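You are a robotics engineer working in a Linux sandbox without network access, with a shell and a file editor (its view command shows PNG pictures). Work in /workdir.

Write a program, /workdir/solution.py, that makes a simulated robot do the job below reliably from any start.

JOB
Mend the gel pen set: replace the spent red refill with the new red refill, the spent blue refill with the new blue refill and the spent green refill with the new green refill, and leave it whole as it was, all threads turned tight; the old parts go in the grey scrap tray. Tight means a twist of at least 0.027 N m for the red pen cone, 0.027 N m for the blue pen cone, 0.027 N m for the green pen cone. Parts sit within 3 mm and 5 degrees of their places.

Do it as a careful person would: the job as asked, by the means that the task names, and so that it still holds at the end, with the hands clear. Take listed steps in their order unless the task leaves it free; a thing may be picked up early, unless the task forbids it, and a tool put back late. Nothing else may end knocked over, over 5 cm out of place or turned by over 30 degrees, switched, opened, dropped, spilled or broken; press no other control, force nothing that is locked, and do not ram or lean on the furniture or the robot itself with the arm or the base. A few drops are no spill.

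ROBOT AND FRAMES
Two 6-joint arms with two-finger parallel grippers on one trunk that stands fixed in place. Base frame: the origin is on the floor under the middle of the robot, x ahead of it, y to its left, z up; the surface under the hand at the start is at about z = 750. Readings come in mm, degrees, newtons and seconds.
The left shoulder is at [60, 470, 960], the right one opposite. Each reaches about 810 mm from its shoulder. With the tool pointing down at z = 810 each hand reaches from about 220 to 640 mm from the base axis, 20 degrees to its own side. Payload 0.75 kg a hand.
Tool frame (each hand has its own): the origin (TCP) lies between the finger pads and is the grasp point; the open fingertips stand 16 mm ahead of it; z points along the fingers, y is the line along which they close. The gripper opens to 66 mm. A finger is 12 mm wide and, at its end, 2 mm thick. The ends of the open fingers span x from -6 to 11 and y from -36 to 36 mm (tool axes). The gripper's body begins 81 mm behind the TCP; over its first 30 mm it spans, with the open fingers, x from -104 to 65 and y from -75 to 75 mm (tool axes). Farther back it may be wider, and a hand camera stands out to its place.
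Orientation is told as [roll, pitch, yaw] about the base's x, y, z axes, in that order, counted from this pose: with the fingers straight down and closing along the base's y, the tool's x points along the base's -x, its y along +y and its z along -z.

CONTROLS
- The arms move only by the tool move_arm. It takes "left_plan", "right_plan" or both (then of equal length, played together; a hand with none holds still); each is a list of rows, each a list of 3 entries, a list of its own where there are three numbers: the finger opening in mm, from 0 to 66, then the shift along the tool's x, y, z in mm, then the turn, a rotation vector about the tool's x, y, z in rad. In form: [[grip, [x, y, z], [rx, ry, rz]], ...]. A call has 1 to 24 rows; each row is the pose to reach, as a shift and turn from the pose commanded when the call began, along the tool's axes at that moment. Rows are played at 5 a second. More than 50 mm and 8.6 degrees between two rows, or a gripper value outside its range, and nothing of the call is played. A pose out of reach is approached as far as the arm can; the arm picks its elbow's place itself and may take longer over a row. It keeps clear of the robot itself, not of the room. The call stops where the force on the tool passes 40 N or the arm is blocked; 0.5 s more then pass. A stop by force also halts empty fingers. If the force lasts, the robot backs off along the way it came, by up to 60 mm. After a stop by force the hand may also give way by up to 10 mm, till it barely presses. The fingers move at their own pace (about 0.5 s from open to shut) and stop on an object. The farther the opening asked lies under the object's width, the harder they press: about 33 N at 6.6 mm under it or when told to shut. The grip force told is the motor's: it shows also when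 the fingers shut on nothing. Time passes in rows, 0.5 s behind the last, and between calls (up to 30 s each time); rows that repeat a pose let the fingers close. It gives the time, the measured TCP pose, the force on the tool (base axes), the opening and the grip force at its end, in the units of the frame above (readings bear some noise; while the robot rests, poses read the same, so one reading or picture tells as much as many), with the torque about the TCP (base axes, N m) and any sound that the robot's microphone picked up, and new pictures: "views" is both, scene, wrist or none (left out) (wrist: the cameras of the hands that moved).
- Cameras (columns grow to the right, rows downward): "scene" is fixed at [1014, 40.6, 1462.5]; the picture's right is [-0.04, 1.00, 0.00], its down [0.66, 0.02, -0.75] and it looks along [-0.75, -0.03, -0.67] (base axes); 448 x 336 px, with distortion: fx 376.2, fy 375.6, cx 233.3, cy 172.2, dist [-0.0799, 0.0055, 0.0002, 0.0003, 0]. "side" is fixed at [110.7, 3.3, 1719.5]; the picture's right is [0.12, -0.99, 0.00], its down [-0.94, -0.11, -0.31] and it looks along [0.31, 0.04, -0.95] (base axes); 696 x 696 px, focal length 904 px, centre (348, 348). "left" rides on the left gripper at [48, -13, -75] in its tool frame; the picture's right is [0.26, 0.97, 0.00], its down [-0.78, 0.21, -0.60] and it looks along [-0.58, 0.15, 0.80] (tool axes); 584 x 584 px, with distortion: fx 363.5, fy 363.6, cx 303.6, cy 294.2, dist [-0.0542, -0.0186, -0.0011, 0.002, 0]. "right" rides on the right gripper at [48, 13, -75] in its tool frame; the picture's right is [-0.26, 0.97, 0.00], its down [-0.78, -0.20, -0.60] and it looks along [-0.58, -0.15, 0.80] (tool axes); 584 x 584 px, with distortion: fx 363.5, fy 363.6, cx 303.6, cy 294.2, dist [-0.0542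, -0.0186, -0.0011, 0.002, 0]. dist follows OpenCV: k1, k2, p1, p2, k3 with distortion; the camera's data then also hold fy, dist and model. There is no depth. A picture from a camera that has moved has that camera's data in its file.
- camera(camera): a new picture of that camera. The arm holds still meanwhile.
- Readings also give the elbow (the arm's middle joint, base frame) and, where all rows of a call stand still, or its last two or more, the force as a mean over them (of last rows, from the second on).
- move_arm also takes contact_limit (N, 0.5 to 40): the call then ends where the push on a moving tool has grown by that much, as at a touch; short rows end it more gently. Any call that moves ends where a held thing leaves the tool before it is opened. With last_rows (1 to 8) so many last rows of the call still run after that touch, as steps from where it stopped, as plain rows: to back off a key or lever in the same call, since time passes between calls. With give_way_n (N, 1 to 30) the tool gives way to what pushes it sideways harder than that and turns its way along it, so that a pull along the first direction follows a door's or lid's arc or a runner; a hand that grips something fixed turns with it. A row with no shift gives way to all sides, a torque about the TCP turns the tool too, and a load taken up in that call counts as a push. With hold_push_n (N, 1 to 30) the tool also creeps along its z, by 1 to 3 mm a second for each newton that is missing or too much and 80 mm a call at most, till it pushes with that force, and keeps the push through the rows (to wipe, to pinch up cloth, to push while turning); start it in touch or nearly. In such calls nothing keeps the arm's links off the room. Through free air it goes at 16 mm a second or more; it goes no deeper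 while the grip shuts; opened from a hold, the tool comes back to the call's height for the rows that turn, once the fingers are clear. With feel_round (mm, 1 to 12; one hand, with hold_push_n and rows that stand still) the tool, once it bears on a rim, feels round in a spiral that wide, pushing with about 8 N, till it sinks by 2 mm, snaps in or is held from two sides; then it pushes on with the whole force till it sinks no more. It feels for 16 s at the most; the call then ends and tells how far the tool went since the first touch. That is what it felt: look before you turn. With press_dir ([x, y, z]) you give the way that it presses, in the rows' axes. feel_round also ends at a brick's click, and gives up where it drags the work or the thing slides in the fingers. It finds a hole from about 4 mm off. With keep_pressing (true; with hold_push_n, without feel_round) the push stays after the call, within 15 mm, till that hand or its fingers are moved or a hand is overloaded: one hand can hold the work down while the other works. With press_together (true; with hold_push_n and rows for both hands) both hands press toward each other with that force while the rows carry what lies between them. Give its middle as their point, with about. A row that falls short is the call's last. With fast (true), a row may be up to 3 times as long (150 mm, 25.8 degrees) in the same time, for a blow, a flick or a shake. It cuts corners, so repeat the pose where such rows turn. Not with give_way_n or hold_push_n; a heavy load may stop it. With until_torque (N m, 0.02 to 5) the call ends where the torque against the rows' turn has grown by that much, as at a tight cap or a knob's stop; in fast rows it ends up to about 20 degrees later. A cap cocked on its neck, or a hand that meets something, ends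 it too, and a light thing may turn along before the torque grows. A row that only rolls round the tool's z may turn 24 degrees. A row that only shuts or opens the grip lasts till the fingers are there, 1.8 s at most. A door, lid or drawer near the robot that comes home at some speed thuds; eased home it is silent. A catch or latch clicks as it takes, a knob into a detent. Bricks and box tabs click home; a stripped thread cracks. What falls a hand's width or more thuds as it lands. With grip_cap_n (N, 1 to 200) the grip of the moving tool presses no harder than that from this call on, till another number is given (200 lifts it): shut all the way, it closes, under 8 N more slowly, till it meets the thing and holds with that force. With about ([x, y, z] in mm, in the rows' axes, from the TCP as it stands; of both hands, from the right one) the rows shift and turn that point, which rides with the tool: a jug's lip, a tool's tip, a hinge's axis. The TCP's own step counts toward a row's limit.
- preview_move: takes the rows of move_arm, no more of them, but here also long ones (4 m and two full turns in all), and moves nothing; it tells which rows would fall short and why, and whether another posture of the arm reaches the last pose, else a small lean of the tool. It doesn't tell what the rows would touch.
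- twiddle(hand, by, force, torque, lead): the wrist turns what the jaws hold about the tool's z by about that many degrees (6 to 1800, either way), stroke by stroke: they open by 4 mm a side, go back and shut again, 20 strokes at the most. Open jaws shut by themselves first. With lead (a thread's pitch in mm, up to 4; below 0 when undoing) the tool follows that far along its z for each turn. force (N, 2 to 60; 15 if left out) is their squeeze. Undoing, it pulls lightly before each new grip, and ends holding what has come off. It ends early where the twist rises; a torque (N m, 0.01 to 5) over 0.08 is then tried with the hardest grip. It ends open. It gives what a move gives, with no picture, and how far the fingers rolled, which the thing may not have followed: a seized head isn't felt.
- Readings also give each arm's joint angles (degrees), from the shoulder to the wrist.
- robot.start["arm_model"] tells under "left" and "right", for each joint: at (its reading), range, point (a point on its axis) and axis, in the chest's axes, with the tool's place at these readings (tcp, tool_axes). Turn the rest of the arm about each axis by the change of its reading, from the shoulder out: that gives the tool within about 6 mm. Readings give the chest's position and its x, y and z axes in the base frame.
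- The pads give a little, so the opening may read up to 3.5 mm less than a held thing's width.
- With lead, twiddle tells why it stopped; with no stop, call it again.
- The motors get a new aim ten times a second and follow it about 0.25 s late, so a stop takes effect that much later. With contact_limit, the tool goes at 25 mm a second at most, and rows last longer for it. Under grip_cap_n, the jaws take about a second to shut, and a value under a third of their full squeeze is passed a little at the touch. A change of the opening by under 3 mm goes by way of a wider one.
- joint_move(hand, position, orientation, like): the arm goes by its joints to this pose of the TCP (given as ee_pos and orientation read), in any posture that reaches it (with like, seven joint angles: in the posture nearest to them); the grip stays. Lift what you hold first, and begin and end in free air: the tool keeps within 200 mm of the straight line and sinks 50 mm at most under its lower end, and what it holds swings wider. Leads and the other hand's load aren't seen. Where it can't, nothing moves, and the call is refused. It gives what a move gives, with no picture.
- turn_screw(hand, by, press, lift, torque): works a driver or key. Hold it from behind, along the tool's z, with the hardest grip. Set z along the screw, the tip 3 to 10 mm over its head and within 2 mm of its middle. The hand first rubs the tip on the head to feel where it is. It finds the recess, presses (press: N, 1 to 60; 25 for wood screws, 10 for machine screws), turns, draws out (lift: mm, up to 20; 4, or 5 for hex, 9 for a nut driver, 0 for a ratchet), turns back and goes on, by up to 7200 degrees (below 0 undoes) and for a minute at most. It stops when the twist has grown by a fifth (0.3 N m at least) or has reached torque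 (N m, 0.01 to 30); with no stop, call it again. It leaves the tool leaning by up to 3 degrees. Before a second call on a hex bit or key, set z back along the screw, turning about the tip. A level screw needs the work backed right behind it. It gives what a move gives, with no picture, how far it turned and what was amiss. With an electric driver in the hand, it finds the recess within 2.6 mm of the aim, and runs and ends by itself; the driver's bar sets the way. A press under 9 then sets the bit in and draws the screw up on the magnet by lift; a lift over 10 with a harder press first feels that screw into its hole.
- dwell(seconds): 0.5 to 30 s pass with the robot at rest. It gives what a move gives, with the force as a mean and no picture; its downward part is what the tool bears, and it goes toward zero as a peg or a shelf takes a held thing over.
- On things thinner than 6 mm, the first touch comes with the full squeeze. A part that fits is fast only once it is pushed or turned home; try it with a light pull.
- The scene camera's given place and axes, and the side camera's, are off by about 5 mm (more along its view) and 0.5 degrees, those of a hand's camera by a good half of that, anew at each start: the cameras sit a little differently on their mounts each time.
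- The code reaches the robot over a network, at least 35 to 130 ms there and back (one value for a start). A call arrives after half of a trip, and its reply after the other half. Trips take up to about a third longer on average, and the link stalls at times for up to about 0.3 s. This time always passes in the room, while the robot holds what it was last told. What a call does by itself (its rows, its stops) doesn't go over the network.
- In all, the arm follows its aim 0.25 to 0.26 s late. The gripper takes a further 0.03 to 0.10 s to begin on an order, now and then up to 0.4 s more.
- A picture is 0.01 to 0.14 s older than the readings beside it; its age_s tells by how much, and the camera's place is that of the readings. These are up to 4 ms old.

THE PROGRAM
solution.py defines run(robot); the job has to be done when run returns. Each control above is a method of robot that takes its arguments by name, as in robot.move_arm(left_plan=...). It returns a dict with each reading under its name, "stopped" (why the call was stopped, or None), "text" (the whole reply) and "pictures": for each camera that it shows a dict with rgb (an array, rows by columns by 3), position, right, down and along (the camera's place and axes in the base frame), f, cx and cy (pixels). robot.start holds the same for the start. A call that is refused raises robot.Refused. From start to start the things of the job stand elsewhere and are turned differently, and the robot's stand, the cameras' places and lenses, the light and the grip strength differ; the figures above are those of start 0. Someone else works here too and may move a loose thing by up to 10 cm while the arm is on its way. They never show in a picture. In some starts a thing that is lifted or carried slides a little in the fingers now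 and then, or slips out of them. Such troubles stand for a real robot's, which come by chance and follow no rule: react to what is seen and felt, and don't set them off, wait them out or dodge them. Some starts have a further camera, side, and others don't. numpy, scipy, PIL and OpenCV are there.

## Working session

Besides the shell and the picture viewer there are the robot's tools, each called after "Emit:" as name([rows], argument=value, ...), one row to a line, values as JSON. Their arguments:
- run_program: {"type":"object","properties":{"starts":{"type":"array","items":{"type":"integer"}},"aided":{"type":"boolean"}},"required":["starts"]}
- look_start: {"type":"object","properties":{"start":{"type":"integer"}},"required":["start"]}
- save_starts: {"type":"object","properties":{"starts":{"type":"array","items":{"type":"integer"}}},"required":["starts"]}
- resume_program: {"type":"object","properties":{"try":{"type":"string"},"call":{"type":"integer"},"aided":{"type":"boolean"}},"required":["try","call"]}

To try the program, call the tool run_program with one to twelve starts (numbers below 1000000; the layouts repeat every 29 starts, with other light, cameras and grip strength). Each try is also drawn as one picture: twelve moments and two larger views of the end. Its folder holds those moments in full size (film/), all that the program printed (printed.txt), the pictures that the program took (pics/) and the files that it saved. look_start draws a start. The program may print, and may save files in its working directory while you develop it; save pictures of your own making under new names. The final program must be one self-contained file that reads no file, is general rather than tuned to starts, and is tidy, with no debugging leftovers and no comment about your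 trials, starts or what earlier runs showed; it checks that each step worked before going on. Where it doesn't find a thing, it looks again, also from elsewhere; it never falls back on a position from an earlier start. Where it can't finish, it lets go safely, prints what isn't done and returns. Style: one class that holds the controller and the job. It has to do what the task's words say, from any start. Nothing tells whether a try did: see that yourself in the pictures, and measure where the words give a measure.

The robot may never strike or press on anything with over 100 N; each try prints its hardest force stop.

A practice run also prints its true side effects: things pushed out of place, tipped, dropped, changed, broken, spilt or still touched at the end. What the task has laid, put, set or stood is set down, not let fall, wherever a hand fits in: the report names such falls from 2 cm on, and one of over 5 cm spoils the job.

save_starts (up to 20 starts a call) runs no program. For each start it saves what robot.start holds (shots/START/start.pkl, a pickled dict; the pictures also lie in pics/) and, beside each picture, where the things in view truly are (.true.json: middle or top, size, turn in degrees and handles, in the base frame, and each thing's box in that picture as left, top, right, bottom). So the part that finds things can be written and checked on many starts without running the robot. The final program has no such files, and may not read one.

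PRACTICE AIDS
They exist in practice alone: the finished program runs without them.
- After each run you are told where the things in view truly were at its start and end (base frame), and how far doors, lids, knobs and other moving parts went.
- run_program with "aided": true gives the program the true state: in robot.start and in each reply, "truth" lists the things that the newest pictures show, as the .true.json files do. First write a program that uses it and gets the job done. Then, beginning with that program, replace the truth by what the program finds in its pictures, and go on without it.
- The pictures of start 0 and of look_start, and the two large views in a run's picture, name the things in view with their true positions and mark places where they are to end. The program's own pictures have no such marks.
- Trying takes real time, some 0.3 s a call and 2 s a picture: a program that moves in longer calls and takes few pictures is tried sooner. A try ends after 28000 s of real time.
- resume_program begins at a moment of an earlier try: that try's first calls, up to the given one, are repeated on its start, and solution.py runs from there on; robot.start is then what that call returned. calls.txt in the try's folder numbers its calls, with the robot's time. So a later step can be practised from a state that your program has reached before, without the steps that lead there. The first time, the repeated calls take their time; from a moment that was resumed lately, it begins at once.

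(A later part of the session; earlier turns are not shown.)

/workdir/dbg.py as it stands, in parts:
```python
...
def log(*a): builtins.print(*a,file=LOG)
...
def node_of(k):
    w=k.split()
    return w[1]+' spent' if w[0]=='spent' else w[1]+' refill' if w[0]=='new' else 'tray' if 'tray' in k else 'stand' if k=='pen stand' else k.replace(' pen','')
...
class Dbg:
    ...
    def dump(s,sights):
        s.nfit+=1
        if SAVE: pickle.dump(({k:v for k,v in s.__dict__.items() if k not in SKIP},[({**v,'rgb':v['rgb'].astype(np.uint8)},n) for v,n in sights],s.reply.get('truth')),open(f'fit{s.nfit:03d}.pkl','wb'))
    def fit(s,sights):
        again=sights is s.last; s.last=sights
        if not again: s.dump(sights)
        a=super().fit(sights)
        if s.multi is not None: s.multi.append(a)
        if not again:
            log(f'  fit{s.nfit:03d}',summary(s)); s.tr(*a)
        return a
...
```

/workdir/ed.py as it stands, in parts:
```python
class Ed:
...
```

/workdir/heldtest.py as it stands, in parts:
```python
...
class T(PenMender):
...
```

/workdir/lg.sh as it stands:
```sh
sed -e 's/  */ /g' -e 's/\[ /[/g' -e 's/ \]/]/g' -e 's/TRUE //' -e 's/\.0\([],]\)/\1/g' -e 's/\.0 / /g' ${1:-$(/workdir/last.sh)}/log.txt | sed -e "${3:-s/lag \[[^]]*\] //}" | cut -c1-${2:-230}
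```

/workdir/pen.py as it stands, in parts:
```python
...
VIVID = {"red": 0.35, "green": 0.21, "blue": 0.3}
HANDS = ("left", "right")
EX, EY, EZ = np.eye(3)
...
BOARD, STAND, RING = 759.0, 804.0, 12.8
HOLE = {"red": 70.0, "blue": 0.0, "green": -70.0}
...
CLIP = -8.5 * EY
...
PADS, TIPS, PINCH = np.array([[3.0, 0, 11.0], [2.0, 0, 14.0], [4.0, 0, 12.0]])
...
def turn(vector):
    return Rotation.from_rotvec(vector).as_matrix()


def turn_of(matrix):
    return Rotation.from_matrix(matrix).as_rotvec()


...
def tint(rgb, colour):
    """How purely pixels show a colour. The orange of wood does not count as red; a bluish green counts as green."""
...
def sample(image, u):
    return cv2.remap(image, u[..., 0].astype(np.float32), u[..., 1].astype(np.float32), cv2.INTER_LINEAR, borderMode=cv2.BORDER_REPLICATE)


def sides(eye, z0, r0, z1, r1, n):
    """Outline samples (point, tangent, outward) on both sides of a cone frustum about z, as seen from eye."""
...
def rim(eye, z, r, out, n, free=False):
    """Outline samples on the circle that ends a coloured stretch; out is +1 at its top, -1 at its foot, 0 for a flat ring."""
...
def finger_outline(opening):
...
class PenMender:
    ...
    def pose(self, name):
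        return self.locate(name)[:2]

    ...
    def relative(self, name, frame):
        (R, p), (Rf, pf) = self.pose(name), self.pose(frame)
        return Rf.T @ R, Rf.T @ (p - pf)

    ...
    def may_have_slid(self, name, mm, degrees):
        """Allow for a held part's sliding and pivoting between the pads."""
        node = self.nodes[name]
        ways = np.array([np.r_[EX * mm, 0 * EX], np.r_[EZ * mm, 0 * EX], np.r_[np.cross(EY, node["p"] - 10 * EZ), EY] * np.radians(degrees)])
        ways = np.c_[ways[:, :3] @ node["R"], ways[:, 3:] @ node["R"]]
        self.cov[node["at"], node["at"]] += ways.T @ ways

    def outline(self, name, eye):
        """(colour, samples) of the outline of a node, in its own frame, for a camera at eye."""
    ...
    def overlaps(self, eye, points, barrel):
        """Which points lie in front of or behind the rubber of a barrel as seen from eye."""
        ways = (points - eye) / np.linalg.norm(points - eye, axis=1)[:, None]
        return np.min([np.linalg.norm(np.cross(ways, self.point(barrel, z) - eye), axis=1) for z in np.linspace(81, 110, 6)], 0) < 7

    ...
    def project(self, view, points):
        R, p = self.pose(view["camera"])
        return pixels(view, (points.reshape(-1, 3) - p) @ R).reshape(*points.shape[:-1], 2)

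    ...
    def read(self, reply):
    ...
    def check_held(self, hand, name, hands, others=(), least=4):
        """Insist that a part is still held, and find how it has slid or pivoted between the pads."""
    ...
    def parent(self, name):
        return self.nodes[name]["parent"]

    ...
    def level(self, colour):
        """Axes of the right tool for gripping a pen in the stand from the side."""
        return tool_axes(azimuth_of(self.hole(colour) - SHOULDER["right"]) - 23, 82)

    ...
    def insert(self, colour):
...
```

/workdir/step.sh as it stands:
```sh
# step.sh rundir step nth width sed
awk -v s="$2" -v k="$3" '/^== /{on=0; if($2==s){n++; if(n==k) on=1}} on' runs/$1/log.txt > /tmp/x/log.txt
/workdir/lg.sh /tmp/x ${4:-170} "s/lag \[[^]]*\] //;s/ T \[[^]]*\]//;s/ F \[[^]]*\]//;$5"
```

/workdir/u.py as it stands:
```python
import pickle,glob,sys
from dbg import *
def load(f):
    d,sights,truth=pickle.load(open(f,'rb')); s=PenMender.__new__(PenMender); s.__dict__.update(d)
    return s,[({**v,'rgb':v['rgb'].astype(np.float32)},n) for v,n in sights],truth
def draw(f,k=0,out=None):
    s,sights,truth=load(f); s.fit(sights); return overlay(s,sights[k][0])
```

```bash
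cd /workdir && ./step.sh 035_start165 cap_on 1 200
```

```text
== cap_on red
311 swing l t 346.6 p [285. 223.7 954.7] B 0.3 w 22.8 0.1 
312 move l t 348 p [284.5 225.6 844.4] B 2.8 w 22.8 0 
 fit069 L:rcap 23/34
 red cap [286, 222, 777] y -74 t 0 est mid [285.6 224.9 777.5] tilt [0. 0.] yaw -74
314 move l t 349.6 p [284.6 227.4 796.4] B 4.7 w 22.8 0 
 fit070 L:rcap 26/34
 red cap [286, 222, 777] y -74 t 0 est mid [285.5 224.8 777.6] tilt [0. 0.] yaw -74
 miss [0.9 -0.6 -1.3] steps 0
316 fingersl t 351.2 p [284.2 226.1 795.9] B 0.8 w 11 27.3 
317 move l t 352.4 p [283.6 226.9 816.4] B -5.6 w 11 26.5 
 fit071 L:rcap 21/34
 red cap [284, 221, 799] y -76 t 0 est mid [283.8 224.4 798.3] tilt [-0.2 0.2] yaw -76
 held red cap [21, 20, 22, 21, 21, 29, 26, 22, 19] slide 0.7 pivot -8.8 OTHERGUESS
 red cap [284, 221, 799] y -76 t 0 est mid [283.7 226.2 799.1] tilt [0.4 -8.5] yaw -80
319 move l t 354.4 p [283. 229.1 956.4] B -4.6 w 11 26.7 
320 swing l t 356.7 p [332.2 73.2 948.8] B -2.5 w 11 27.2 
321 move l t 357.7 p [331.5 73.6 938.2] B -0.2 w 11 27.2 
 fit072 L:rcap 17/34 L:rbarr 13/32 R:rbarr 16/19
 red barrel [330, 71, 819] y -66 t 1 est mid [330.7 72.6 819.5] tilt [-0.5 -0.9]
 red cap [332, 66, 920] y -74 t 8 est mid [332.3 70.1 921.6] tilt [-1.3 -0.8] yaw -71
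 held red cap [16, 15, 18, 19, 15, 27, 23, 16, 18] slide 0.9 pivot -6.5 OTHERGUESS
 red cap [332, 66, 920] y -74 t 8 est mid [332. 71.6 922.4] tilt [-0.7 -7.8] yaw -74
324 move l t 359 p [329.9 71.2 928.2] B 3.4 w 11 26.6 
 miss [-0.5 -0.7 1.] steps 1
325 move l t 360.4 p [334. 73. 927.2] B 12 w 11 26.9 
 fit073 L:rcap 21/34 L:rbarr 4/20 R:rbarr 10/19
 red barrel [332, 70, 819] y -66 t 3 est mid [333.4 70.9 819.3] tilt [0.1 -1.3]
 red cap [335, 63, 911] y -73 t 16 est mid [334.6 69.4 911.6] tilt [-1. 0.1] yaw -75
328 move l t 361.3 p [336.4 70.4 926.7] B 12.5 w 11 27 
329 move l t 362.1 p [330.4 71.4 919.1] B -0.5 w 11 26.9 
330 steer l t 362.9 p [329.9 72.6 918.2] B -1 w 11 26.9 
331 steer l t 363.6 p [332.8 73. 918.8] B 1.3 w 11 27.1 
332 steer l t 364.4 p [332.5 74.3 918.] B -0.1 w 11 26.7 
333 steer l t 365.2 p [333. 73.8 918.2] B 0.7 w 11 26.9 
334 steer l t 365.9 p [332.8 73.3 918.6] B 1 w 11 27.2 
 miss [-1. 0.7 -5.1] steps 7
 fit074 L:rcap 19/34 L:rbarr 1/31 R:rbarr 16/19
 red barrel [330, 71, 819] y -64 t 1 est mid [330.7 72.5 819.2] tilt [-0.6 -0.7]
 red cap [334, 64, 902] y -75 t 14 est mid [333.8 69.1 903.4] tilt [-2.1 1.4] yaw -74
337 move l t 366.9 p [330. 76. 916.9] B -0.2 w 11 26.7 
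338 steer l t 367.7 p [328. 76.8 917.] B -1.7 w 11 26.8 
 miss [0.5 -0.4 -3.7] steps 2
339 sink l t 368.5 p [328.3 76.8 916.5] B 1.9 w 11 26.9 
340 sink l t 369.2 p [328.3 77. 914.1] B 2.5 w 11 26.9 
341 sink l t 370 p [328.3 76.7 912.8] B 2.3 w 11 27.6 
342 sink l t 370.8 p [328.2 76.8 911.6] B 2.7 w 11 27 
343 sink l t 371.5 p [328.2 76.7 910.2] B 3.9 w 11 27.5 
344 sink l t 372.3 p [328. 76.6 909.2] B 4.4 w 11 27 
345 sink l t 373.1 p [327.3 77.2 905.5] B 1.8 w 11 26.6 
 fit075 L:rcap 28/34 L:rbarr 2/31 R:rbarr 8/19
 red barrel [326, 74, 820] y -63 t 4 est mid [324.9 75.8 819.5] tilt [-0.6 0.]
 red cap [329, 68, 889] y -75 t 13 est mid [327.8 72.9 889.7] tilt [-1. 2.5] yaw -80
 held red cap [29, 29, 28, 27, 24, 17, 26, 28, 24] slide -0.2 pivot 2.4 
 seated red cap [3.7 -3.8 -8.8]
348 move l t 374.4 p [323.6 79.2 907.] B -1 w 11 27.5 
349 move l t 375.1 p [323.4 78.8 906.2] B 2.1 w 11 27.3 
350 move l t 375.9 p [323.8 78.7 903.9] B 4.5 w 11 26.9 
351 move l t 376.7 p [323.9 78.3 902.8] B 6 w 11 26.8 
352 move l t 377.4 p [324.3 77.9 902.5] B 7.1 w 11 27.4 
353 move l t 378.4 p [324.4 77.2 901.] B 9.5 w 11 26.9 
354 move l t 379.4 p [324.5 77.2 900.8] B 12.4 w 11 26.9 
355 move l t 380.4 p [325.1 76.2 900.7] B 12.2 w 11 27.3 
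356 move l t 381.4 p [325.5 75.9 900.6] B 12.7 w 11 26.8 
357 move l t 382.5 p [326.5 75.8 900.8] B 15.6 w 11 26.7 
358 move l t 383.7 p [327. 74.8 900.6] B 18.6 w 11 26.7 
359 move l t 384.9 p [328.2 74.1 900.6] B 18.6 w 11 27.1 
360 move l t 386.2 p [328.6 73.8 900.6] B 20.1 w 11 27 
361 fingersl t 387.6 p [329.3 74.9 901.6] B -0.1 w 22.2 0 
362 move l t 388.6 p [322.8 81.3 958.4] B -3.7 w 22.2 0.1 
MARK 19_cap_on call 362
PRINT Trouble with the red pen: the red cap does not snap on.
```

```bash
cd /workdir && cat > /tmp/x/capov.py <<'E'
import sys; sys.path.insert(0,'/workdir')
from u import *
from PIL import Image
ims=[]
for f,name in (('035_start162/fit092','blue cap'),('035_start165/fit071','red cap'),('035_start162/fit091','blue cap')):
  for piv in (0,-7):
    s,sights,truth=load('runs/'+f+'.pkl')
    node,spin=s.nodes[name],turn(EY*np.radians(piv))
    node["R"], node["p"] = spin @ node["R"], PADS + spin @ (node["p"] - PADS)
    if piv: s.may_have_slid(name,1.5,2.0)
    a=s.fit(sights); v=sights[0][0]
    im=cv2.resize(np.clip(v['rgb']*1.4,0,255).astype(np.uint8),None,fx=5,fy=5,interpolation=cv2.INTER_CUBIC)
    for vv,n,(rows,off,found,nrm,u),dil in s.seen:
        if vv is v and n==name:
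            c=u.mean(0)
            for uu,o,fo,nn in zip(u,off,found,nrm):
                cv2.circle(im,tuple(np.int32(uu*5+2)),2,(255,255,0) if fo and abs(o-dil)<1 else (0,255,255),-1)
                if fo and abs(o-dil)>=1: cv2.circle(im,tuple(np.int32((uu+o*nn)*5+2)),2,(255,0,255),-1)
    x,y=np.int32(c*5)
    ims.append(im[y-380:y+300,x-250:x+250]); print(f,piv,a,s.relative(name,'left')[1],np.degrees(s.pose(name)[0][:2,2]))
cv2.imwrite('m.png',np.vstack([np.hstack(ims[0::2]),np.hstack(ims[1::2])])[...,::-1])
E
python3 /tmp/x/capov.py; grep -c OTHERGUESS runs/03[345]_*/log.txt | grep -v ':0'; grep -A1 OTHERGUESS runs/03[45]_*/log.txt | cut -c1-170
```

```text
035_start162/fit092 0 {'blue cap': 22} [ 2.16 -0.01 36.19] [0.13 0.  ]
035_start162/fit092 -7 {'blue cap': 29} [-0.31  0.02 35.93] [ 0.37 -4.38]
035_start165/fit071 0 {'red cap': 21} [ 2.18 -0.04 36.64] [-0.24  0.18]
035_start165/fit071 -7 {'red cap': 26} [-0.27  0.   36.28] [ 0.1  -4.32]
035_start162/fit091 0 {'blue cap': 27, 'blue barrel': 33} [ 2.19 -0.02 35.95] [-0.19 -1.6 ]
035_start162/fit091 -7 {'blue cap': 30, 'blue barrel': 33} [-0.07  0.04 35.68] [ 0.1 -5.6]
runs/033_start131/log.txt:2
runs/033_start139/log.txt:1
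runs/034_start124/log.txt:7
runs/034_start148/log.txt:1
runs/035_start162/log.txt:1
runs/035_start165/log.txt:2
runs/034_start124/log.txt:  held red barrel [16, 14, 29, 14, 15, 14, 15, 26, 25] slide -0.4 pivot 4.6 OTHERGUESS
runs/034_start124/log.txt-     TRUE red barrel [456.0, 100.0, 865.0] y -79.0 t 4 est mid [451.6  95.6 864.6] tilt [3.3 1.8]
--
runs/034_start124/log.txt:  held red barrel [12, 15, 30, 15, 14, 29, 29, 9, 10] slide -0.3 pivot -4.7 OTHERGUESS
runs/034_start124/log.txt-     TRUE red barrel [465.0, 100.0, 865.0] y -79.0 t 5 est mid [460.9  96.  864.4] tilt [-1.5 -4.7]
--
runs/034_start124/log.txt:  held green barrel [7, 3, 7, 12, 9, 9, 14, 6, 12] slide -0.2 pivot 0.0 OTHERGUESS
runs/034_start124/log.txt-     TRUE green barrel [335.0, 73.0, 820.0] y -68.0 t 1 est mid [331.1  71.  819.5] tilt [-0.3 -0.4]
--
runs/034_start124/log.txt:  held green barrel [7, 1, 8, 9, 8, 7, 8, 8, 16] slide 4.2 pivot 13.1 OTHERGUESS
runs/034_start124/log.txt-     TRUE green barrel [335.0, 74.0, 819.0] y -68.0 t 1 est mid [326.6  66.1 824. ] tilt [9.3 8. ]
--
runs/034_start124/log.txt:  held green barrel [9, 7, 3, 19, 22, 16, 14, 11, 11] slide 1.7 pivot 2.9 OTHERGUESS
runs/034_start124/log.txt-     TRUE green barrel [339.0, 79.0, 826.0] y -67.0 t 8 est mid [330.3  70.3 831.5] tilt [5.6 4.6]
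--
runs/034_start124/log.txt:  held green barrel [6, 16, 14, 9, 3, 6, 7, 9, 8] slide -15.8 pivot -7.0 OTHERGUESS
runs/034_start124/log.txt-     TRUE green barrel [468.0, -22.0, 883.0] y -82.0 t 7 est mid [460.1 -27.7 881.6] tilt [0.4 0.7]
--
runs/034_start124/log.txt:  held green barrel [17, 8, 19, 27, 9, 27, 27, 16, 8] slide 0.9 pivot -9.2 OTHERGUESS
runs/034_start124/log.txt-     TRUE green barrel [459.0, -32.0, 884.0] y -81.0 t 7 est mid [453.7 -35.  884.2] tilt [-6.  -4.2]
--
runs/034_start148/log.txt:  held blue refill [41, 52, 51, 40, 39, 45, 51, 51, 36] slide -4.8 pivot 0.2 OTHERGUESS
runs/034_start148/log.txt-     TRUE blue refill [334.0, 70.0, 969.0] y -120.0 t 1 est mid [332.   68.2 964.1] tilt [-0.4 -0.6]
--
runs/035_start162/log.txt:  held blue cap [22, 22, 22, 23, 5, 31, 29, 23, 22] slide 0.3 pivot -7.5 OTHERGUESS
runs/035_start162/log.txt-     TRUE blue cap [281.0, 225.0, 794.0] y -76.0 t 0 est mid [283.7 226.1 794.6] tilt [ 0.6 -7.7] yaw -78
--
runs/035_start165/log.txt:  held red cap [21, 20, 22, 21, 21, 29, 26, 22, 19] slide 0.7 pivot -8.8 OTHERGUESS
runs/035_start165/log.txt-     TRUE red cap [284.0, 221.0, 799.0] y -76.0 t 0 est mid [283.7 226.2 799.1] tilt [ 0.4 -8.5] yaw -80
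--
runs/035_start165/log.txt:  held red cap [16, 15, 18, 19, 15, 27, 23, 16, 18] slide 0.9 pivot -6.5 OTHERGUESS
runs/035_start165/log.txt-     TRUE red cap [332.0, 66.0, 920.0] y -74.0 t 8 est mid [332.   71.6 922.4] tilt [-0.7 -7.8] yaw -74
```

View /workdir/m.png

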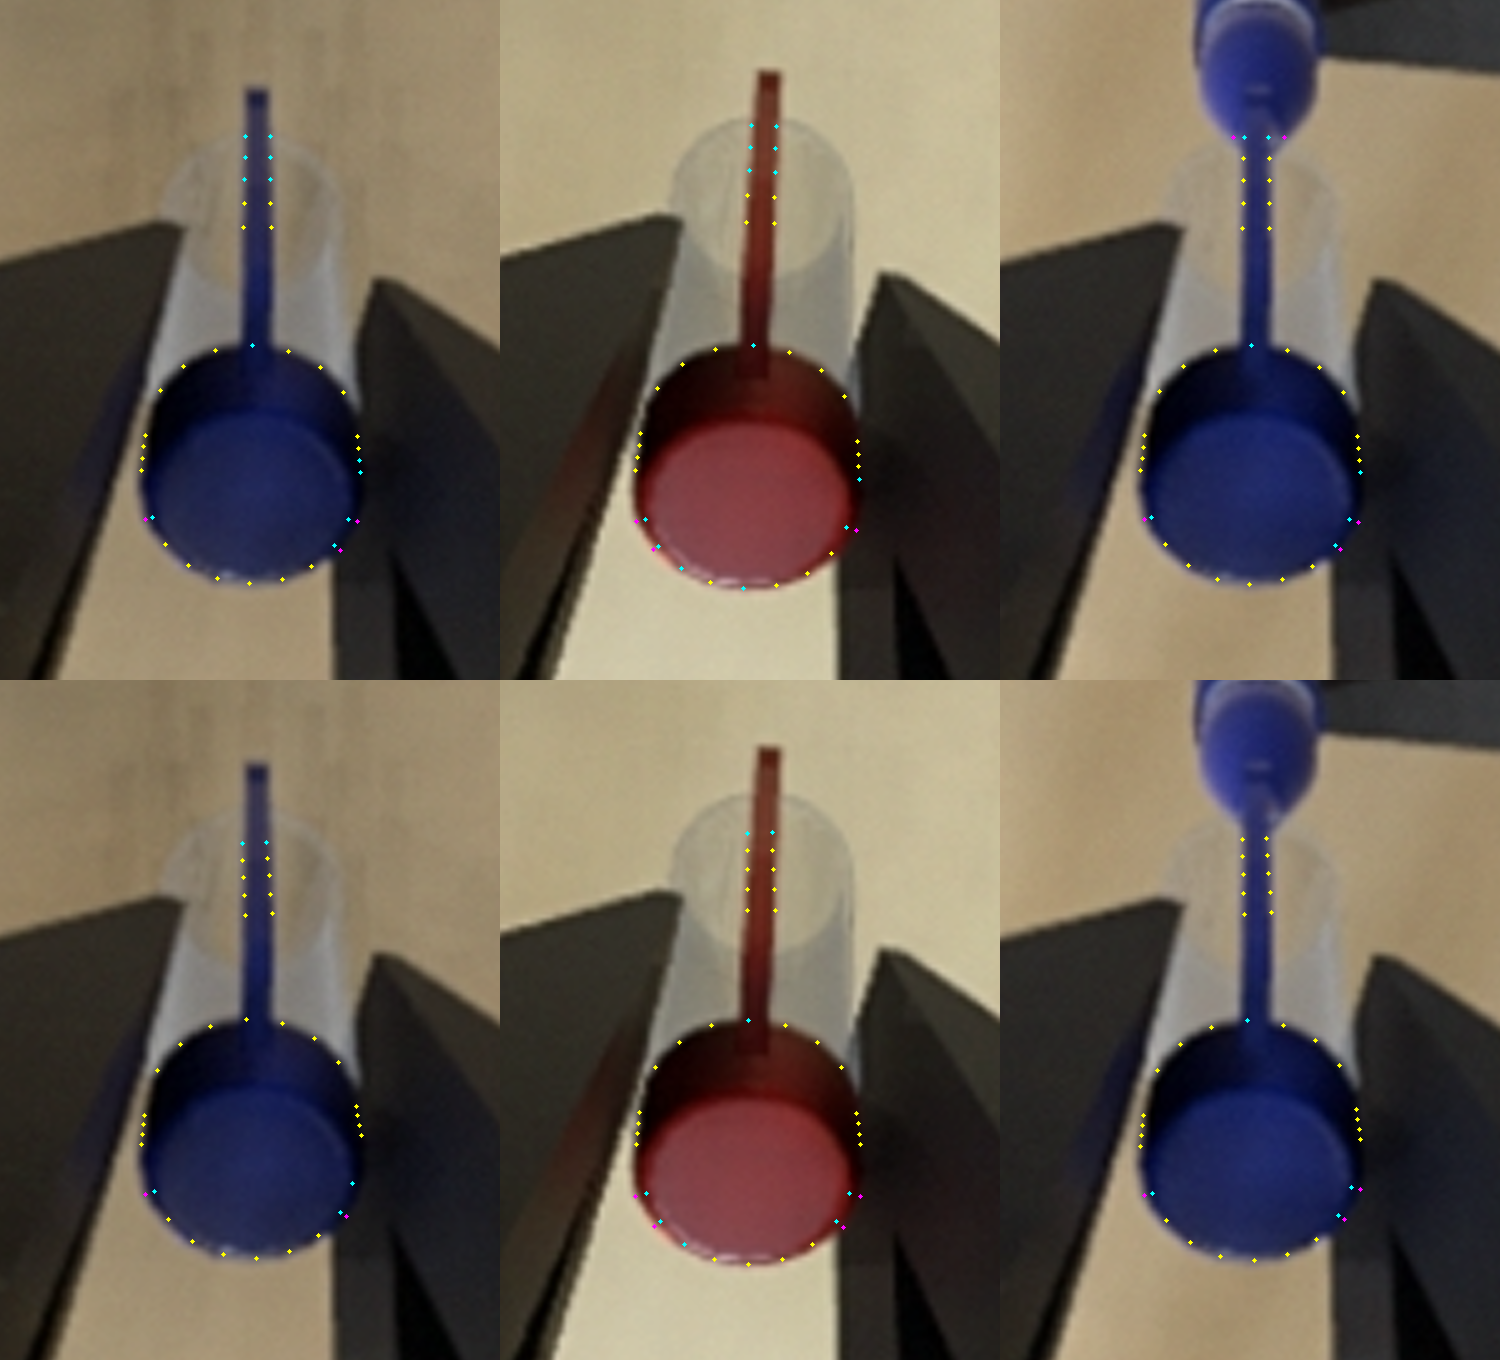

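```bash
cd /workdir && cat heldtest.py; cat > /tmp/x/clipend.py <<'E'
import sys; sys.path.insert(0,'/workdir')
from u import *
import re
rows=[]
for d in sorted(glob.glob('runs/035_*')):
    L=open(d+'/log.txt').read().split('\n')
    for i,l in enumerate(L):
        m=re.match(r'\s+fit(\d+) L:([rgb])cap (\d+)/34',l)
        if not m or 'stan' in l: continue
        s,sights,truth=load(f'{d}/fit{m[1]}.pkl'); name={'r':'red','g':'green','b':'blue'}[m[2]]+' cap'
        t=[t for t in truth if node_of(t['name'])==name]
        if not t or t[0]['tilt']>2 or int(m[3])<14: continue
        s.fit(sights); v=sights[0][0]; R,p=s.pose(name); eye=R.T@(s.pose('left camera')[1]-p)
        zs=np.arange(-15,28,0.25); u=s.project(v,p+(CLIP+zs[:,None]*EZ)@R.T)
        lv=tint(sample(v['rgb'],u[None])[0],name.split()[0])
        top=lv[zs<6].max(); z=zs[np.argmax(lv>top/2)]
        rows.append((d[-3:],m[1],m[2],str(s.parent(name)),'barr' in l,np.degrees(np.arctan2(np.hypot(*eye[:2])-9,eye[2])),z,top,lv[(zs>3)&(zs<24)].min(),lv[0]))
pickle.dump(rows,open('/tmp/x/clip.pkl','wb'))
import itertools
for key,g in itertools.groupby(sorted(rows,key=lambda r:(r[3],r[4],round(r[5]/4),r[2])),key=lambda r:(r[3],r[4],round(r[5]/4),r[2])):
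    a=np.array([r[5:] for r in g],float); print(key,len(a),'ang %.1f'%a[:,0].mean(),'z',np.percentile(a[:,1],[0,25,50,75,100]),'top',np.percentile(a[:,2],[0,50]),'min',np.percentile(a[:,3],[0,50]),'bg',np.percentile(a[:,4],[50,100]))
E
python3 /tmp/x/clipend.py
```

```text
# offline: check_held with displaced priors
from u import *
import re
run,kinds=sys.argv[1],sys.argv[2].split(',')
cases=eval(sys.argv[3]) if len(sys.argv)>3 else [(0,0)]
class T(PenMender):
    def sights(s,h,n): return [(v,list(dict.fromkeys(names+[x for x in n if v["camera"][0]=="l"]))) for v,names in s._s]
    def fit(s,x):
        a=super().fit(x); s._c.append(sum(v for k,v in a.items() if k in [s._n]+s.top(s._n))); return a
for d in sorted(glob.glob(f'runs/{run}*')):
    lastfit=None; step=''
    for l in open(d+'/log.txt'):
        if l.startswith('=='): step=l.split()[1]
        m=re.match(r'\s+fit(\d+)',l)
        if m: lastfit=m[1]
        m=re.match(r'\s+held (\w+ (\w+))',l)
        if m and m[2] in kinds:
            name=m[1]; out=[]
            for slide,piv in cases:
                s,sights,truth=load(f'{d}/fit{lastfit}.pkl'); s.__class__=T; s._s=sights; s._c=[]; s._n=name
                node=s.nodes[name]; old=dict(node); spin=turn(EY*np.radians(piv))
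                node["R"], node["p"] = spin @ node["R"], PADS + spin @ (node["p"] - PADS + node["R"][:, 2] * slide)
                try: s.check_held(node['parent'],name,[])
                except RuntimeError as e: out.append('LOST'); continue
                n=s.nodes[name]
                sl=(n['p']-PADS)@n['R'][:,2]-(old['p']-PADS)@old['R'][:,2]; pv=np.degrees(turn_of(n['R']@old['R'].T)[1])
                out.append('%5.1f %5.1f %s'%(sl,pv,s._c if len(cases)==1 else max(s._c)))
            print(d[-4:],lastfit,step[:7],name,' | '.join(out),flush=True)
('None', False, 3, 'b') 6 ang 13.1 z [-2.25 -2.   -1.62 -0.31  0.  ] top [0.03 0.19] min [0.01 0.1 ] bg [0. 0.]
('None', False, 3, 'g') 12 ang 13.4 z [-2.75 -2.06 -1.62 -1.5   0.5 ] top [0.06 0.12] min [0.02 0.08] bg [0. 0.]
('None', False, 3, 'r') 11 ang 13.1 z [-2.75 -2.5  -2.25 -1.75  8.25] top [0.   0.25] min [0.   0.18] bg [0. 0.]
('None', False, 4, 'b') 16 ang 15.1 z [-2.25 -1.31 -0.88 -0.12  9.75] top [0.   0.23] min [0.   0.12] bg [0. 0.]
('None', False, 4, 'g') 12 ang 15.2 z [-2.   -1.75 -1.25 -0.25  9.25] top [0.   0.14] min [0.   0.08] bg [0. 0.]
('None', False, 4, 'r') 14 ang 15.1 z [-2.5  -1.88 -1.5  -1.06 -0.75] top [0.16 0.27] min [0.13 0.2 ] bg [0. 0.]
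('None', False, 5, 'b') 10 ang 20.0 z [-1.25 -0.94 -0.75 -0.75 -0.5 ] top [0.34 0.5 ] min [0.2  0.35] bg [0. 0.]
('None', False, 5, 'g') 10 ang 19.6 z [-1.25 -0.75 -0.62 -0.5  -0.25] top [0.31 0.37] min [0.18 0.21] bg [0. 0.]
('None', False, 5, 'r') 10 ang 20.0 z [-2.   -0.94 -0.75 -0.56 -0.5 ] top [0.42 0.5 ] min [0.28 0.36] bg [0. 0.]
('None', False, 6, 'b') 1 ang 23.1 z [-1. -1. -1. -1. -1.] top [0.29 0.29] min [0.16 0.16] bg [0. 0.]
('None', False, 6, 'g') 2 ang 22.4 z [-0.75 -0.69 -0.62 -0.56 -0.5 ] top [0.14 0.31] min [0.04 0.17] bg [0. 0.]
('None', False, 6, 'r') 1 ang 22.1 z [-0.5 -0.5 -0.5 -0.5 -0.5] top [0.53 0.53] min [0.4 0.4] bg [0. 0.]
('left', False, 4, 'b') 2 ang 17.7 z [-1.25 -1.12 -1.   -0.88 -0.75] top [0.41 0.42] min [0.25 0.26] bg [0. 0.]
('left', False, 4, 'g') 2 ang 17.7 z [-1.5 -1.5 -1.5 -1.5 -1.5] top [0.24 0.31] min [0.12 0.16] bg [0. 0.]
('left', False, 4, 'r') 4 ang 17.5 z [-2.5  -1.94 -0.75  0.38  0.75] top [0.37 0.45] min [0.27 0.29] bg [0. 0.]
('left', False, 5, 'b') 16 ang 19.8 z [-2.   -0.75 -0.38  0.25  2.75] top [0.15 0.44] min [0.01 0.29] bg [0. 0.]
('left', False, 5, 'g') 17 ang 19.6 z [-2.25 -0.75  0.    0.5   0.75] top [0.22 0.33] min [0.16 0.21] bg [0. 0.]
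('left', False, 5, 'r') 16 ang 19.7 z [-2.75 -1.06 -0.75 -0.25  0.5 ] top [0.36 0.47] min [0.26 0.32] bg [0. 0.]
('left', False, 6, 'b') 3 ang 22.8 z [-0.5  -0.38 -0.25  0.5   1.25] top [0.32 0.44] min [0.16 0.34] bg [0. 0.]
('left', False, 6, 'g') 3 ang 22.6 z [0.  0.  0.  0.5 1. ] top [0.27 0.41] min [0.18 0.25] bg [0. 0.]
('left', False, 6, 'r') 2 ang 22.4 z [0.   0.19 0.38 0.56 0.75] top [0.45 0.47] min [0.34 0.37] bg [0. 0.]
('left', True, 4, 'b') 2 ang 17.8 z [-15. -15. -15. -15. -15.] top [0.58 0.58] min [0.4  0.41] bg [0.49 0.54]
('left', True, 4, 'g') 3 ang 17.4 z [-15. -15. -15. -15. -15.] top [0.41 0.43] min [0.21 0.26] bg [0.39 0.46]
('left', True, 4, 'r') 3 ang 17.3 z [-15.   -15.   -15.   -14.38 -13.75] top [0.56 0.59] min [0.38 0.41] bg [0.42 0.55]
('left', True, 5, 'b') 36 ang 19.7 z [-15.   -15.   -15.   -15.   -10.75] top [0.51 0.57] min [0.35 0.43] bg [0.5  0.58]
('left', True, 5, 'g') 38 ang 19.8 z [-15.   -15.   -15.   -15.    -1.25] top [0.39 0.44] min [0.21 0.27] bg [0.35 0.42]
('left', True, 5, 'r') 37 ang 19.7 z [-15. -15. -15. -15. -11.] top [0.55 0.61] min [0.32 0.43] bg [0.52 0.61]
('left', True, 6, 'b') 8 ang 23.2 z [-15.  -15.  -15.  -15.  -10.5] top [0.52 0.57] min [0.42 0.43] bg [0.51 0.56]
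('left', True, 6, 'g') 14 ang 23.8 z [-15.  -15.  -15.  -15.    0.5] top [0.44 0.47] min [0.29 0.34] bg [0.41 0.46]
('left', True, 6, 'r') 6 ang 22.3 z [-15. -15. -15. -15. -15.] top [0.59 0.65] min [0.39 0.54] bg [0.6  0.63]
('left', True, 7, 'g') 1 ang 26.5 z [-15. -15. -15. -15. -15.] top [0.49 0.49] min [0.35 0.35] bg [0.45 0.45]
```

```bash
cd /workdir && cp pen.py pen_035.py && python3 - <<'E'
from ed import Ed
rep=Ed()
rep('''CLIP = -8.5 * EY
''','''CLIP = np.array([0, -8.5, -0.6])
''')
rep('''def find_edges(view, u, normal, colour, reach):
    """Offsets along the normals (pixels) of the nearest edges that lead out of a colour (None: out of black)."""''',
'''def clip_outline(eye, with_end):
    rows = sides(eye - CLIP, 6, 0.75, 24, 0.75, 5) + np.r_[CLIP, np.zeros(6)]
    return np.vstack([rows] + [np.r_[CLIP, EX, -EZ]] * 4 * with_end)


def find_edges(view, u, normal, colour, vivid, reach):
    """Offsets along the normals (pixels) of the nearest edges that lead out of a colour (None: out of black)."""''')
rep('''step = step * (level[:, 2:-20] > VIVID[colour])''','''step = step * (level[:, 2:-20] > vivid)''')
rep('''        """(colour, samples) of the outline of a node, in its own frame, for a camera at eye."""
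        if name in HANDS:
            return [(None, finger_outline(self.arm[name]["width"]))]
        if name == "stand":
            return [(c, rim(eye - y * EY, 0, RING, 0, 28) + np.r_[y * EY, np.zeros(6)]) for c, y in HOLE.items()]
        (colour, kind), parent = name.split(), self.nodes[name]["parent"]
''','''        """(colour, least tint, samples) of the outline of a node, in its own frame, for a camera at eye."""
        if name in HANDS:
            return [(None, 0.0, finger_outline(self.arm[name]["width"]))]
        if name == "stand":
            return [(c, VIVID[c], rim(eye - y * EY, 0, RING, 0, 28) + np.r_[y * EY, np.zeros(6)]) for c, y in HOLE.items()]
        (colour, kind), parent, pale = name.split(), self.parent(name), []
''')
rep('''                rows.append(sides(eye - CLIP, 6, 0.75, 24, 0.75, 5) + np.r_[CLIP, np.zeros(6)])
''','''                R, p = self.pose(name)
                covered = self.overlaps(p + R @ eye, (p + R @ CLIP)[None], colour + " barrel", 132)[0]
                pale = [(colour, 0.5 * VIVID[colour], clip_outline(eye, not covered))]
''')
rep('''        return [(colour, np.vstack(rows))]
''','''        return [(colour, VIVID[colour], np.vstack(rows))] + pale
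''')
rep('''    def overlaps(self, eye, points, barrel):
        """Which points lie in front of or behind the rubber of a barrel as seen from eye."""''','''    def overlaps(self, eye, points, barrel, top):
        """Which points lie, as seen from eye, in front of or behind a barrel between the foot of its rubber and a height."""''')
rep('''for z in np.linspace(81, 110, 6)], 0) < 7''','''for z in np.arange(top, 80, -5.8)], 0) < 7''')
rep('''for colour, samples in self.outline(name''','''for colour, vivid, samples in self.outline(name''')
rep('''keep &= ~self.overlaps(pc, world, colour + " barrel")''','''keep &= ~self.overlaps(pc, world, colour + " barrel", 110)''')
rep('''find_edges(view, u, normal, colour, reach)
            if name''','''find_edges(view, u, normal, colour, vivid, reach)
            if name''')
E
cat ed.py; cat > captest.py <<'E'
# offline: check_held on caps, error of tilt against truth
from u import *
import re
run=sys.argv[1]; cases=eval(sys.argv[2])
class T(PenMender):
    def sights(s,h,n): return s._s
    def fit(s,x):
        a=super().fit(x); s._c.append(a[s._n]); return a
for d in sorted(glob.glob(f'runs/{run}*')):
    lastfit=None; step=''
    for l in open(d+'/log.txt'):
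        if l.startswith('=='): step=l.split()[1]
        m=re.match(r'\s+fit(\d+)',l)
        if m: lastfit=m[1]
        m=re.match(r'\s+held (\w+ (\w+))',l)
        if m and m[2]=='cap':
            name=m[1]; out=[]
            for slide,piv in cases:
                s,sights,truth=load(f'{d}/fit{lastfit}.pkl'); s.__class__=T; s._s=sights; s._c=[]; s._n=name
                node=s.nodes[name]; old=dict(node); spin=turn(EY*np.radians(piv))
                node["R"], node["p"] = spin @ node["R"], PADS + spin @ (node["p"] - PADS + node["R"][:, 2] * slide)
                try: s.check_held(node['parent'],name,[])
                except RuntimeError as e: out.append('LOST'); continue
                n=s.nodes[name]
                sl=(n['p']-PADS)@n['R'][:,2]-(old['p']-PADS)@old['R'][:,2]; pv=np.degrees(turn_of(n['R']@old['R'].T)[1])
                out.append('%5.1f %5.1f tilt %4.1f %2d/%2d'%(sl,pv,np.degrees(np.arccos(s.pose(name)[0][2,2])),s._c[0],max(s._c[1:])))
            t=[t['tilt'] for t in truth if node_of(t['name'])==name]
            print(d[-4:],lastfit,'%-7s'%step[:7],name[0],len(sights),t,' | '.join(out),flush=True)
E
time python3 captest.py 035 "[(0,0)]" > /tmp/x/cap0.txt; wc -l /tmp/x/cap0.txt; awk '$5==1' /tmp/x/cap0.txt | head -70
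```

```text
class Ed:
    def __init__(s,f='pen.py'): s.f=f; s.s=open(f).read()
    def __call__(s,a,b,n=1):
        assert s.s.count(a)==n,(a,s.s.count(a)); s.s=s.s.replace(a,b); open(s.f,'w').write(s.s)
185 /tmp/x/cap0.txt
t160 015 park    r 1 [0]  -0.3   0.7 tilt  0.5 35/36
t160 071 cap_on  r 1 [0]  -0.0   0.4 tilt  0.8 33/35
t160 093 park    b 1 [1]  -0.3   1.1 tilt  1.0 34/35
t160 149 cap_on  b 1 [0]   0.2   0.8 tilt  1.0 33/34
t160 171 park    g 1 [1]  -0.3   0.4 tilt  0.3 30/34
t160 234 cap_on  g 1 [0]   0.7   0.8 tilt  1.2 32/33
t161 015 park    r 1 [1]   0.4   0.4 tilt  0.8 32/32
t161 073 cap_on  r 1 [0]   0.8   0.5 tilt  0.5 25/26
t161 093 park    b 1 [0]   0.1  -0.1 tilt  0.1 34/35
t161 175 cap_on  b 1 [0]   0.2   0.2 tilt  0.5 35/35
t161 193 park    g 1 [0]  -0.3   0.5 tilt  0.5 30/30
t161 249 cap_on  g 1 [1]   0.2   0.5 tilt  0.5 28/29
t162 015 park    r 1 [1]  -0.4   1.1 tilt  0.9 31/32
t162 074 cap_on  r 1 [0]  -0.4   0.4 tilt  1.1 33/33
t162 092 park    b 1 [0]  -0.3   0.6 tilt  0.4 33/33
t162 241 park    g 1 [1]  -0.3   1.2 tilt  1.1 31/33
t162 294 cap_on  g 1 [0]   0.2   0.3 tilt  0.4 29/29
t163 015 park    r 1 [1]   0.2   0.2 tilt  0.4 34/34
t163 069 cap_on  r 1 [0]   0.4   0.5 tilt  0.4 33/35
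t163 088 park    b 1 [0]   0.0  -0.0 tilt  0.2 28/30
t163 146 cap_on  b 1 [0]   0.5   0.7 tilt  0.9 34/34
t163 164 park    g 1 [1]   0.3   0.9 tilt  1.0 34/34
t163 221 cap_on  g 1 [0]   0.6   0.4 tilt  0.5 31/33
t164 015 park    r 1 [0]  -0.3   0.0 tilt  0.4 32/34
t164 069 cap_on  r 1 [0]   0.0   0.1 tilt  0.8 31/32
t164 088 park    b 1 [0]  -0.0   0.7 tilt  0.3 33/35
t164 145 cap_on  b 1 [0]   0.4   0.1 tilt  0.3 32/32
t164 164 park    g 1 [0]  -0.2   0.7 tilt  0.6 31/32
t164 218 cap_on  g 1 [0]   0.2  -0.0 tilt  0.1 31/33
t165 015 park    r 1 [1]   0.1   0.3 tilt  0.1 33/33
t165 071 cap_on  r 1 [0]   0.4   0.6 tilt  0.9 31/32
t165 122 park    b 1 [1]   0.3   0.8 tilt  1.0 34/34
t165 175 cap_on  b 1 [0]   0.3   0.6 tilt  0.9 35/36
t165 194 park    g 1 [0]   0.0   0.8 tilt  0.7 32/32
t165 245 cap_on  g 1 [0]   0.5   0.4 tilt  0.5 32/33
t166 015 park    r 1 [1]  -0.4   0.6 tilt  0.6 34/34
t166 065 cap_on  r 1 [0]   0.2   0.0 tilt  0.6 34/34
t166 084 park    b 1 [0]  -0.1   0.7 tilt  0.4 33/34
t166 138 cap_on  b 1 [0]   1.0   0.1 tilt  0.6 33/33
t166 157 park    g 1 [1]  -0.1   0.2 tilt  0.1 24/26
t166 213 cap_on  g 1 [0]   0.6   0.5 tilt  0.9 30/30
t167 015 park    r 1 [1]  -0.1  -0.3 tilt  0.9 35/36
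t167 077 cap_on  r 1 [0]  -0.1   0.1 tilt  0.4 33/34
t167 095 park    b 1 [0]   0.0   0.5 tilt  0.7 32/31
t167 145 cap_on  b 1 [0]   0.5   0.2 tilt  0.4 33/34
t167 164 park    g 1 [1]  -0.5   0.9 tilt  1.0 32/32
t167 215 cap_on  g 1 [0]   0.5   0.2 tilt  0.5 31/33
t168 015 park    r 1 [1]  -0.3   0.5 tilt  0.7 30/30
t168 068 cap_on  r 1 [0]  -0.3   0.6 tilt  0.9 27/29
t168 089 park    b 1 [0]  -0.1   0.3 tilt  0.3 31/31
t168 144 cap_on  b 1 [0]   0.6   0.2 tilt  0.2 30/30
t168 163 park    g 1 [0]  -0.1  -0.2 tilt  0.4 27/28
t168 217 cap_on  g 1 [0]   0.4   0.2 tilt  0.5 28/31
t169 015 park    r 1 [0]   0.2   0.4 tilt  0.4 32/33
t169 072 cap_on  r 1 [0]  -0.1   0.1 tilt  0.6 32/32
t169 094 park    b 1 [0]  -0.1   0.2 tilt  0.3 34/36
t169 148 cap_on  b 1 [0]   0.7   0.4 tilt  0.9 34/35
t169 168 park    g 1 [0]  -0.0   0.1 tilt  0.4 30/30
t169 219 cap_on  g 1 [0]   0.1   0.2 tilt  0.6 33/33
t170 015 park    r 1 [0]  -0.3   0.6 tilt  0.3 32/32
t170 066 cap_on  r 1 [1]   0.3   0.1 tilt  0.5 34/34
t170 084 park    b 1 [0]  -0.1   0.3 tilt  0.2 36/36
t170 137 cap_on  b 1 [1]   0.2  -0.3 tilt  0.4 36/36
t170 156 park    g 1 [1]  -0.2  -0.3 tilt  0.6 33/33
t170 218 cap_on  g 1 [0]   0.7   0.5 tilt  0.7 29/28
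t171 015 park    r 1 [0]  -0.3   0.6 tilt  0.5 35/35
t171 069 cap_on  r 1 [2]  -0.7   1.9 tilt  2.1 28/30
t171 091 park    b 1 [1]   0.1   0.9 tilt  0.9 33/34
t171 147 cap_on  b 1 [1]   0.5   0.4 tilt  0.8 34/35
t171 166 park    g 1 [1]   0.1   1.1 tilt  1.2 31/31
real	1m13.991s
user	1m13.969s
sys	0m0.154s
```

```bash
cd /workdir && awk '$5==2' /tmp/x/cap0.txt | awk '{p=$8<0?-$8:$8; split($0,a,"tilt"); split(a[2],b,"/"); n=split(b[1],c," "); if (p>1.5 || b[2]*0.9-3>c[n]) print}'; (python3 captest.py 035_start16[25] "[(0,5),(0,-5),(0,10),(0,-10),(0,16),(3,0),(-3,0)]" | awk '{printf "%s %s %s %s %s %s", $1,$2,$3,$4,$5,$6; n=split($0,a,"|"); for(i=1;i<=n;i++){m=split(a[i],b," "); for(j=1;j<=m;j++) if(b[j]=="tilt") printf " | %5s %5s", b[j-2],b[j-1]}; print ""}')
```

```text
t165 072 cap_on  r 2 [8]   0.6   0.5 tilt  1.6 19/25
t165 075 cap_on  r 2 [13]  -0.1   2.7 tilt  3.0 29/33
t166 139 cap_on  b 2 [1]   0.2   0.1 tilt  0.6 20/26
t167 094 uncap   b 2 [1]   0.6   0.1 tilt  0.4 24/31
t169 237 cap_on  g 2 [1]   0.1   0.6 tilt  0.7 18/25
t171 227 cap_on  g 2 [1]   0.2   0.1 tilt  0.9 23/30
t162 014 uncap r 2 [1] |  -0.2   4.8 |  -0.5  -4.3 |  -0.3   9.7 |  -0.0  -7.7 |  -0.4   0.8 |   0.7  -0.5 |  -1.6  -0.6
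t162 015 park r 1 [1] |  -1.2   1.4 |   0.4   0.8 |  -2.0   1.8 |   0.2  -7.1 |  -1.8   1.6 |   0.2   0.9 |  -0.8   1.2
t162 074 cap_on r 1 [0] |  -0.9   0.6 |   0.0   0.1 |  -1.5   0.9 |   0.6  -7.4 |  -0.6   0.5 |   0.5   0.1 |  -1.3   0.6
t162 075 cap_on r 2 [1] |   0.4   4.6 |   0.3  -4.4 |   0.2   9.2 |   0.7  -7.5 |  -0.1  14.8 |   1.0  -0.3 |  -0.4   0.2
t162 077 cap_on r 2 [2] |  -0.0   4.6 |   0.0  -3.6 |  -0.1   9.7 |   0.4  -7.1 |  -0.3  14.6 |   0.5  -0.1 |  -0.6   0.1
t162 091 uncap b 2 [1] |  -0.4   4.9 |  -0.2  -3.4 |  -0.5   9.5 |   0.3  -7.1 |  -0.6  15.0 |   0.5   0.1 |  -1.2   0.5
t162 092 park b 1 [0] |  -0.5   0.8 |  -0.1   0.4 |  -0.5   9.2 |   0.1  -6.6 |  -0.4   0.7 |   0.2   0.5 |  -0.7   0.8
t162 240 uncap g 2 [1] |  -0.3   4.6 |  -0.0  -4.4 |  -0.4   9.6 |   0.3  -7.9 |  -0.6  15.0 |   0.7  -0.5 |  -1.2  -0.2
t162 241 park g 1 [1] |  -0.5   4.2 |  -0.0   0.9 |  -0.6   9.4 |   0.1  -7.1 |  -0.4   1.2 |   0.2   1.0 |  -0.7   1.3
t162 294 cap_on g 1 [0] |  -0.2   0.5 |   0.5  -3.5 |   0.2   9.1 |   0.9  -7.7 |   0.2  14.6 |   1.1  -0.0 |  -0.6   0.5
t162 295 cap_on g 2 [2] |   0.2   4.5 |   0.3  -3.9 |   0.2   8.9 |   0.5  -7.4 |  -0.0  14.3 |   0.6  -0.1 |  -0.3   0.2
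t162 297 cap_on g 2 [2] |   0.1   4.5 |   0.2  -3.9 |  -1.1  10.2 |   0.3  -8.2 |  -0.1  14.2 |   0.6  -0.2 |  -0.5   0.4
t165 014 uncap r 2 [1] |  -0.2   4.6 |   0.1  -3.8 |  -0.1   9.2 |   0.5  -7.8 |  -0.4  14.9 |   0.9  -0.4 |  -1.0  -0.1
t165 015 park r 1 [1] |  -0.2   0.5 |   0.3   0.1 |  -0.2   8.9 |   0.4  -7.0 |  -0.1   0.3 |   0.6   0.1 |  -0.4   0.4
t165 071 cap_on r 1 [0] |  -0.2   0.9 |   0.7   0.4 |  -0.8   1.2 |   0.5  -7.5 |  -0.1  14.6 |   1.1   0.4 |  -0.6   0.9
t165 072 cap_on r 2 [8] |   0.6   5.6 |   0.9  -4.2 |   0.3  10.3 |   1.0  -8.4 |  -2.0  16.2 |   1.6  -7.0 |  -1.2   1.1
t165 075 cap_on r 2 [13] |  -0.4  12.7 |   0.6  -1.3 |  -0.6  12.8 |  -0.5  12.8 |  -0.8  13.0 |   0.4   2.1 |  -0.7   3.0
t165 121 uncap b 2 [0] |   0.5   4.4 |   0.6  -4.2 |   0.5   9.1 |   1.0  -8.0 |   0.5  14.6 |   1.3  -0.2 |  -0.3   0.0
t165 122 park b 1 [1] |   0.2   4.3 |   0.5   0.6 |   0.3   9.2 |   0.6  -7.6 |   0.2   0.9 |   0.7   0.7 |  -0.2   0.9
t165 175 cap_on b 1 [0] |   0.4   4.6 |   0.7   0.3 |   0.5   9.0 |   0.7  -8.2 |   0.4  14.2 |   0.9   0.4 |  -0.4   0.8
t165 176 cap_on b 2 [1] |   0.0   4.7 |   0.2  -4.4 |   0.3   9.0 |   0.4  -7.8 |   0.3  14.0 |   0.6  -0.3 |  -0.4   0.2
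t165 179 cap_on b 2 [2] |  -0.1   5.4 |   0.1  -3.7 |   0.0   9.3 |   0.4  -7.8 |   0.1  13.6 |   0.4   0.8 |  -0.6   1.2
t165 193 uncap g 2 [1] |  -0.3   5.1 |   0.1  -3.9 |  -0.2   9.3 |   0.3  -8.1 |  -0.1  14.6 |   0.9   0.2 |  -0.9   0.8
t165 194 park g 1 [0] |   0.1   4.6 |   0.2  -3.5 |   0.1   8.9 |   0.2  -7.4 |   0.0   0.8 |   0.5   0.6 |  -0.4   0.9
t165 245 cap_on g 1 [0] |   0.6   4.9 |   0.7  -3.8 |   0.5   9.2 |   0.8  -8.1 |   0.4   0.5 |   1.3   0.1 |  -0.3   0.7
t165 246 cap_on g 2 [1] |   0.1   4.7 |   0.3  -3.8 |   0.1   9.1 |   0.5  -7.9 |  -0.1  14.5 |   0.8   0.1 |  -0.2   0.5
t165 249 cap_on g 2 [2] |  -0.0   5.0 |   0.1  -4.4 |  -0.0   9.0 |   0.3  -8.7 |  -3.0  15.6 |   0.6   0.6 |  -0.1   1.0
```

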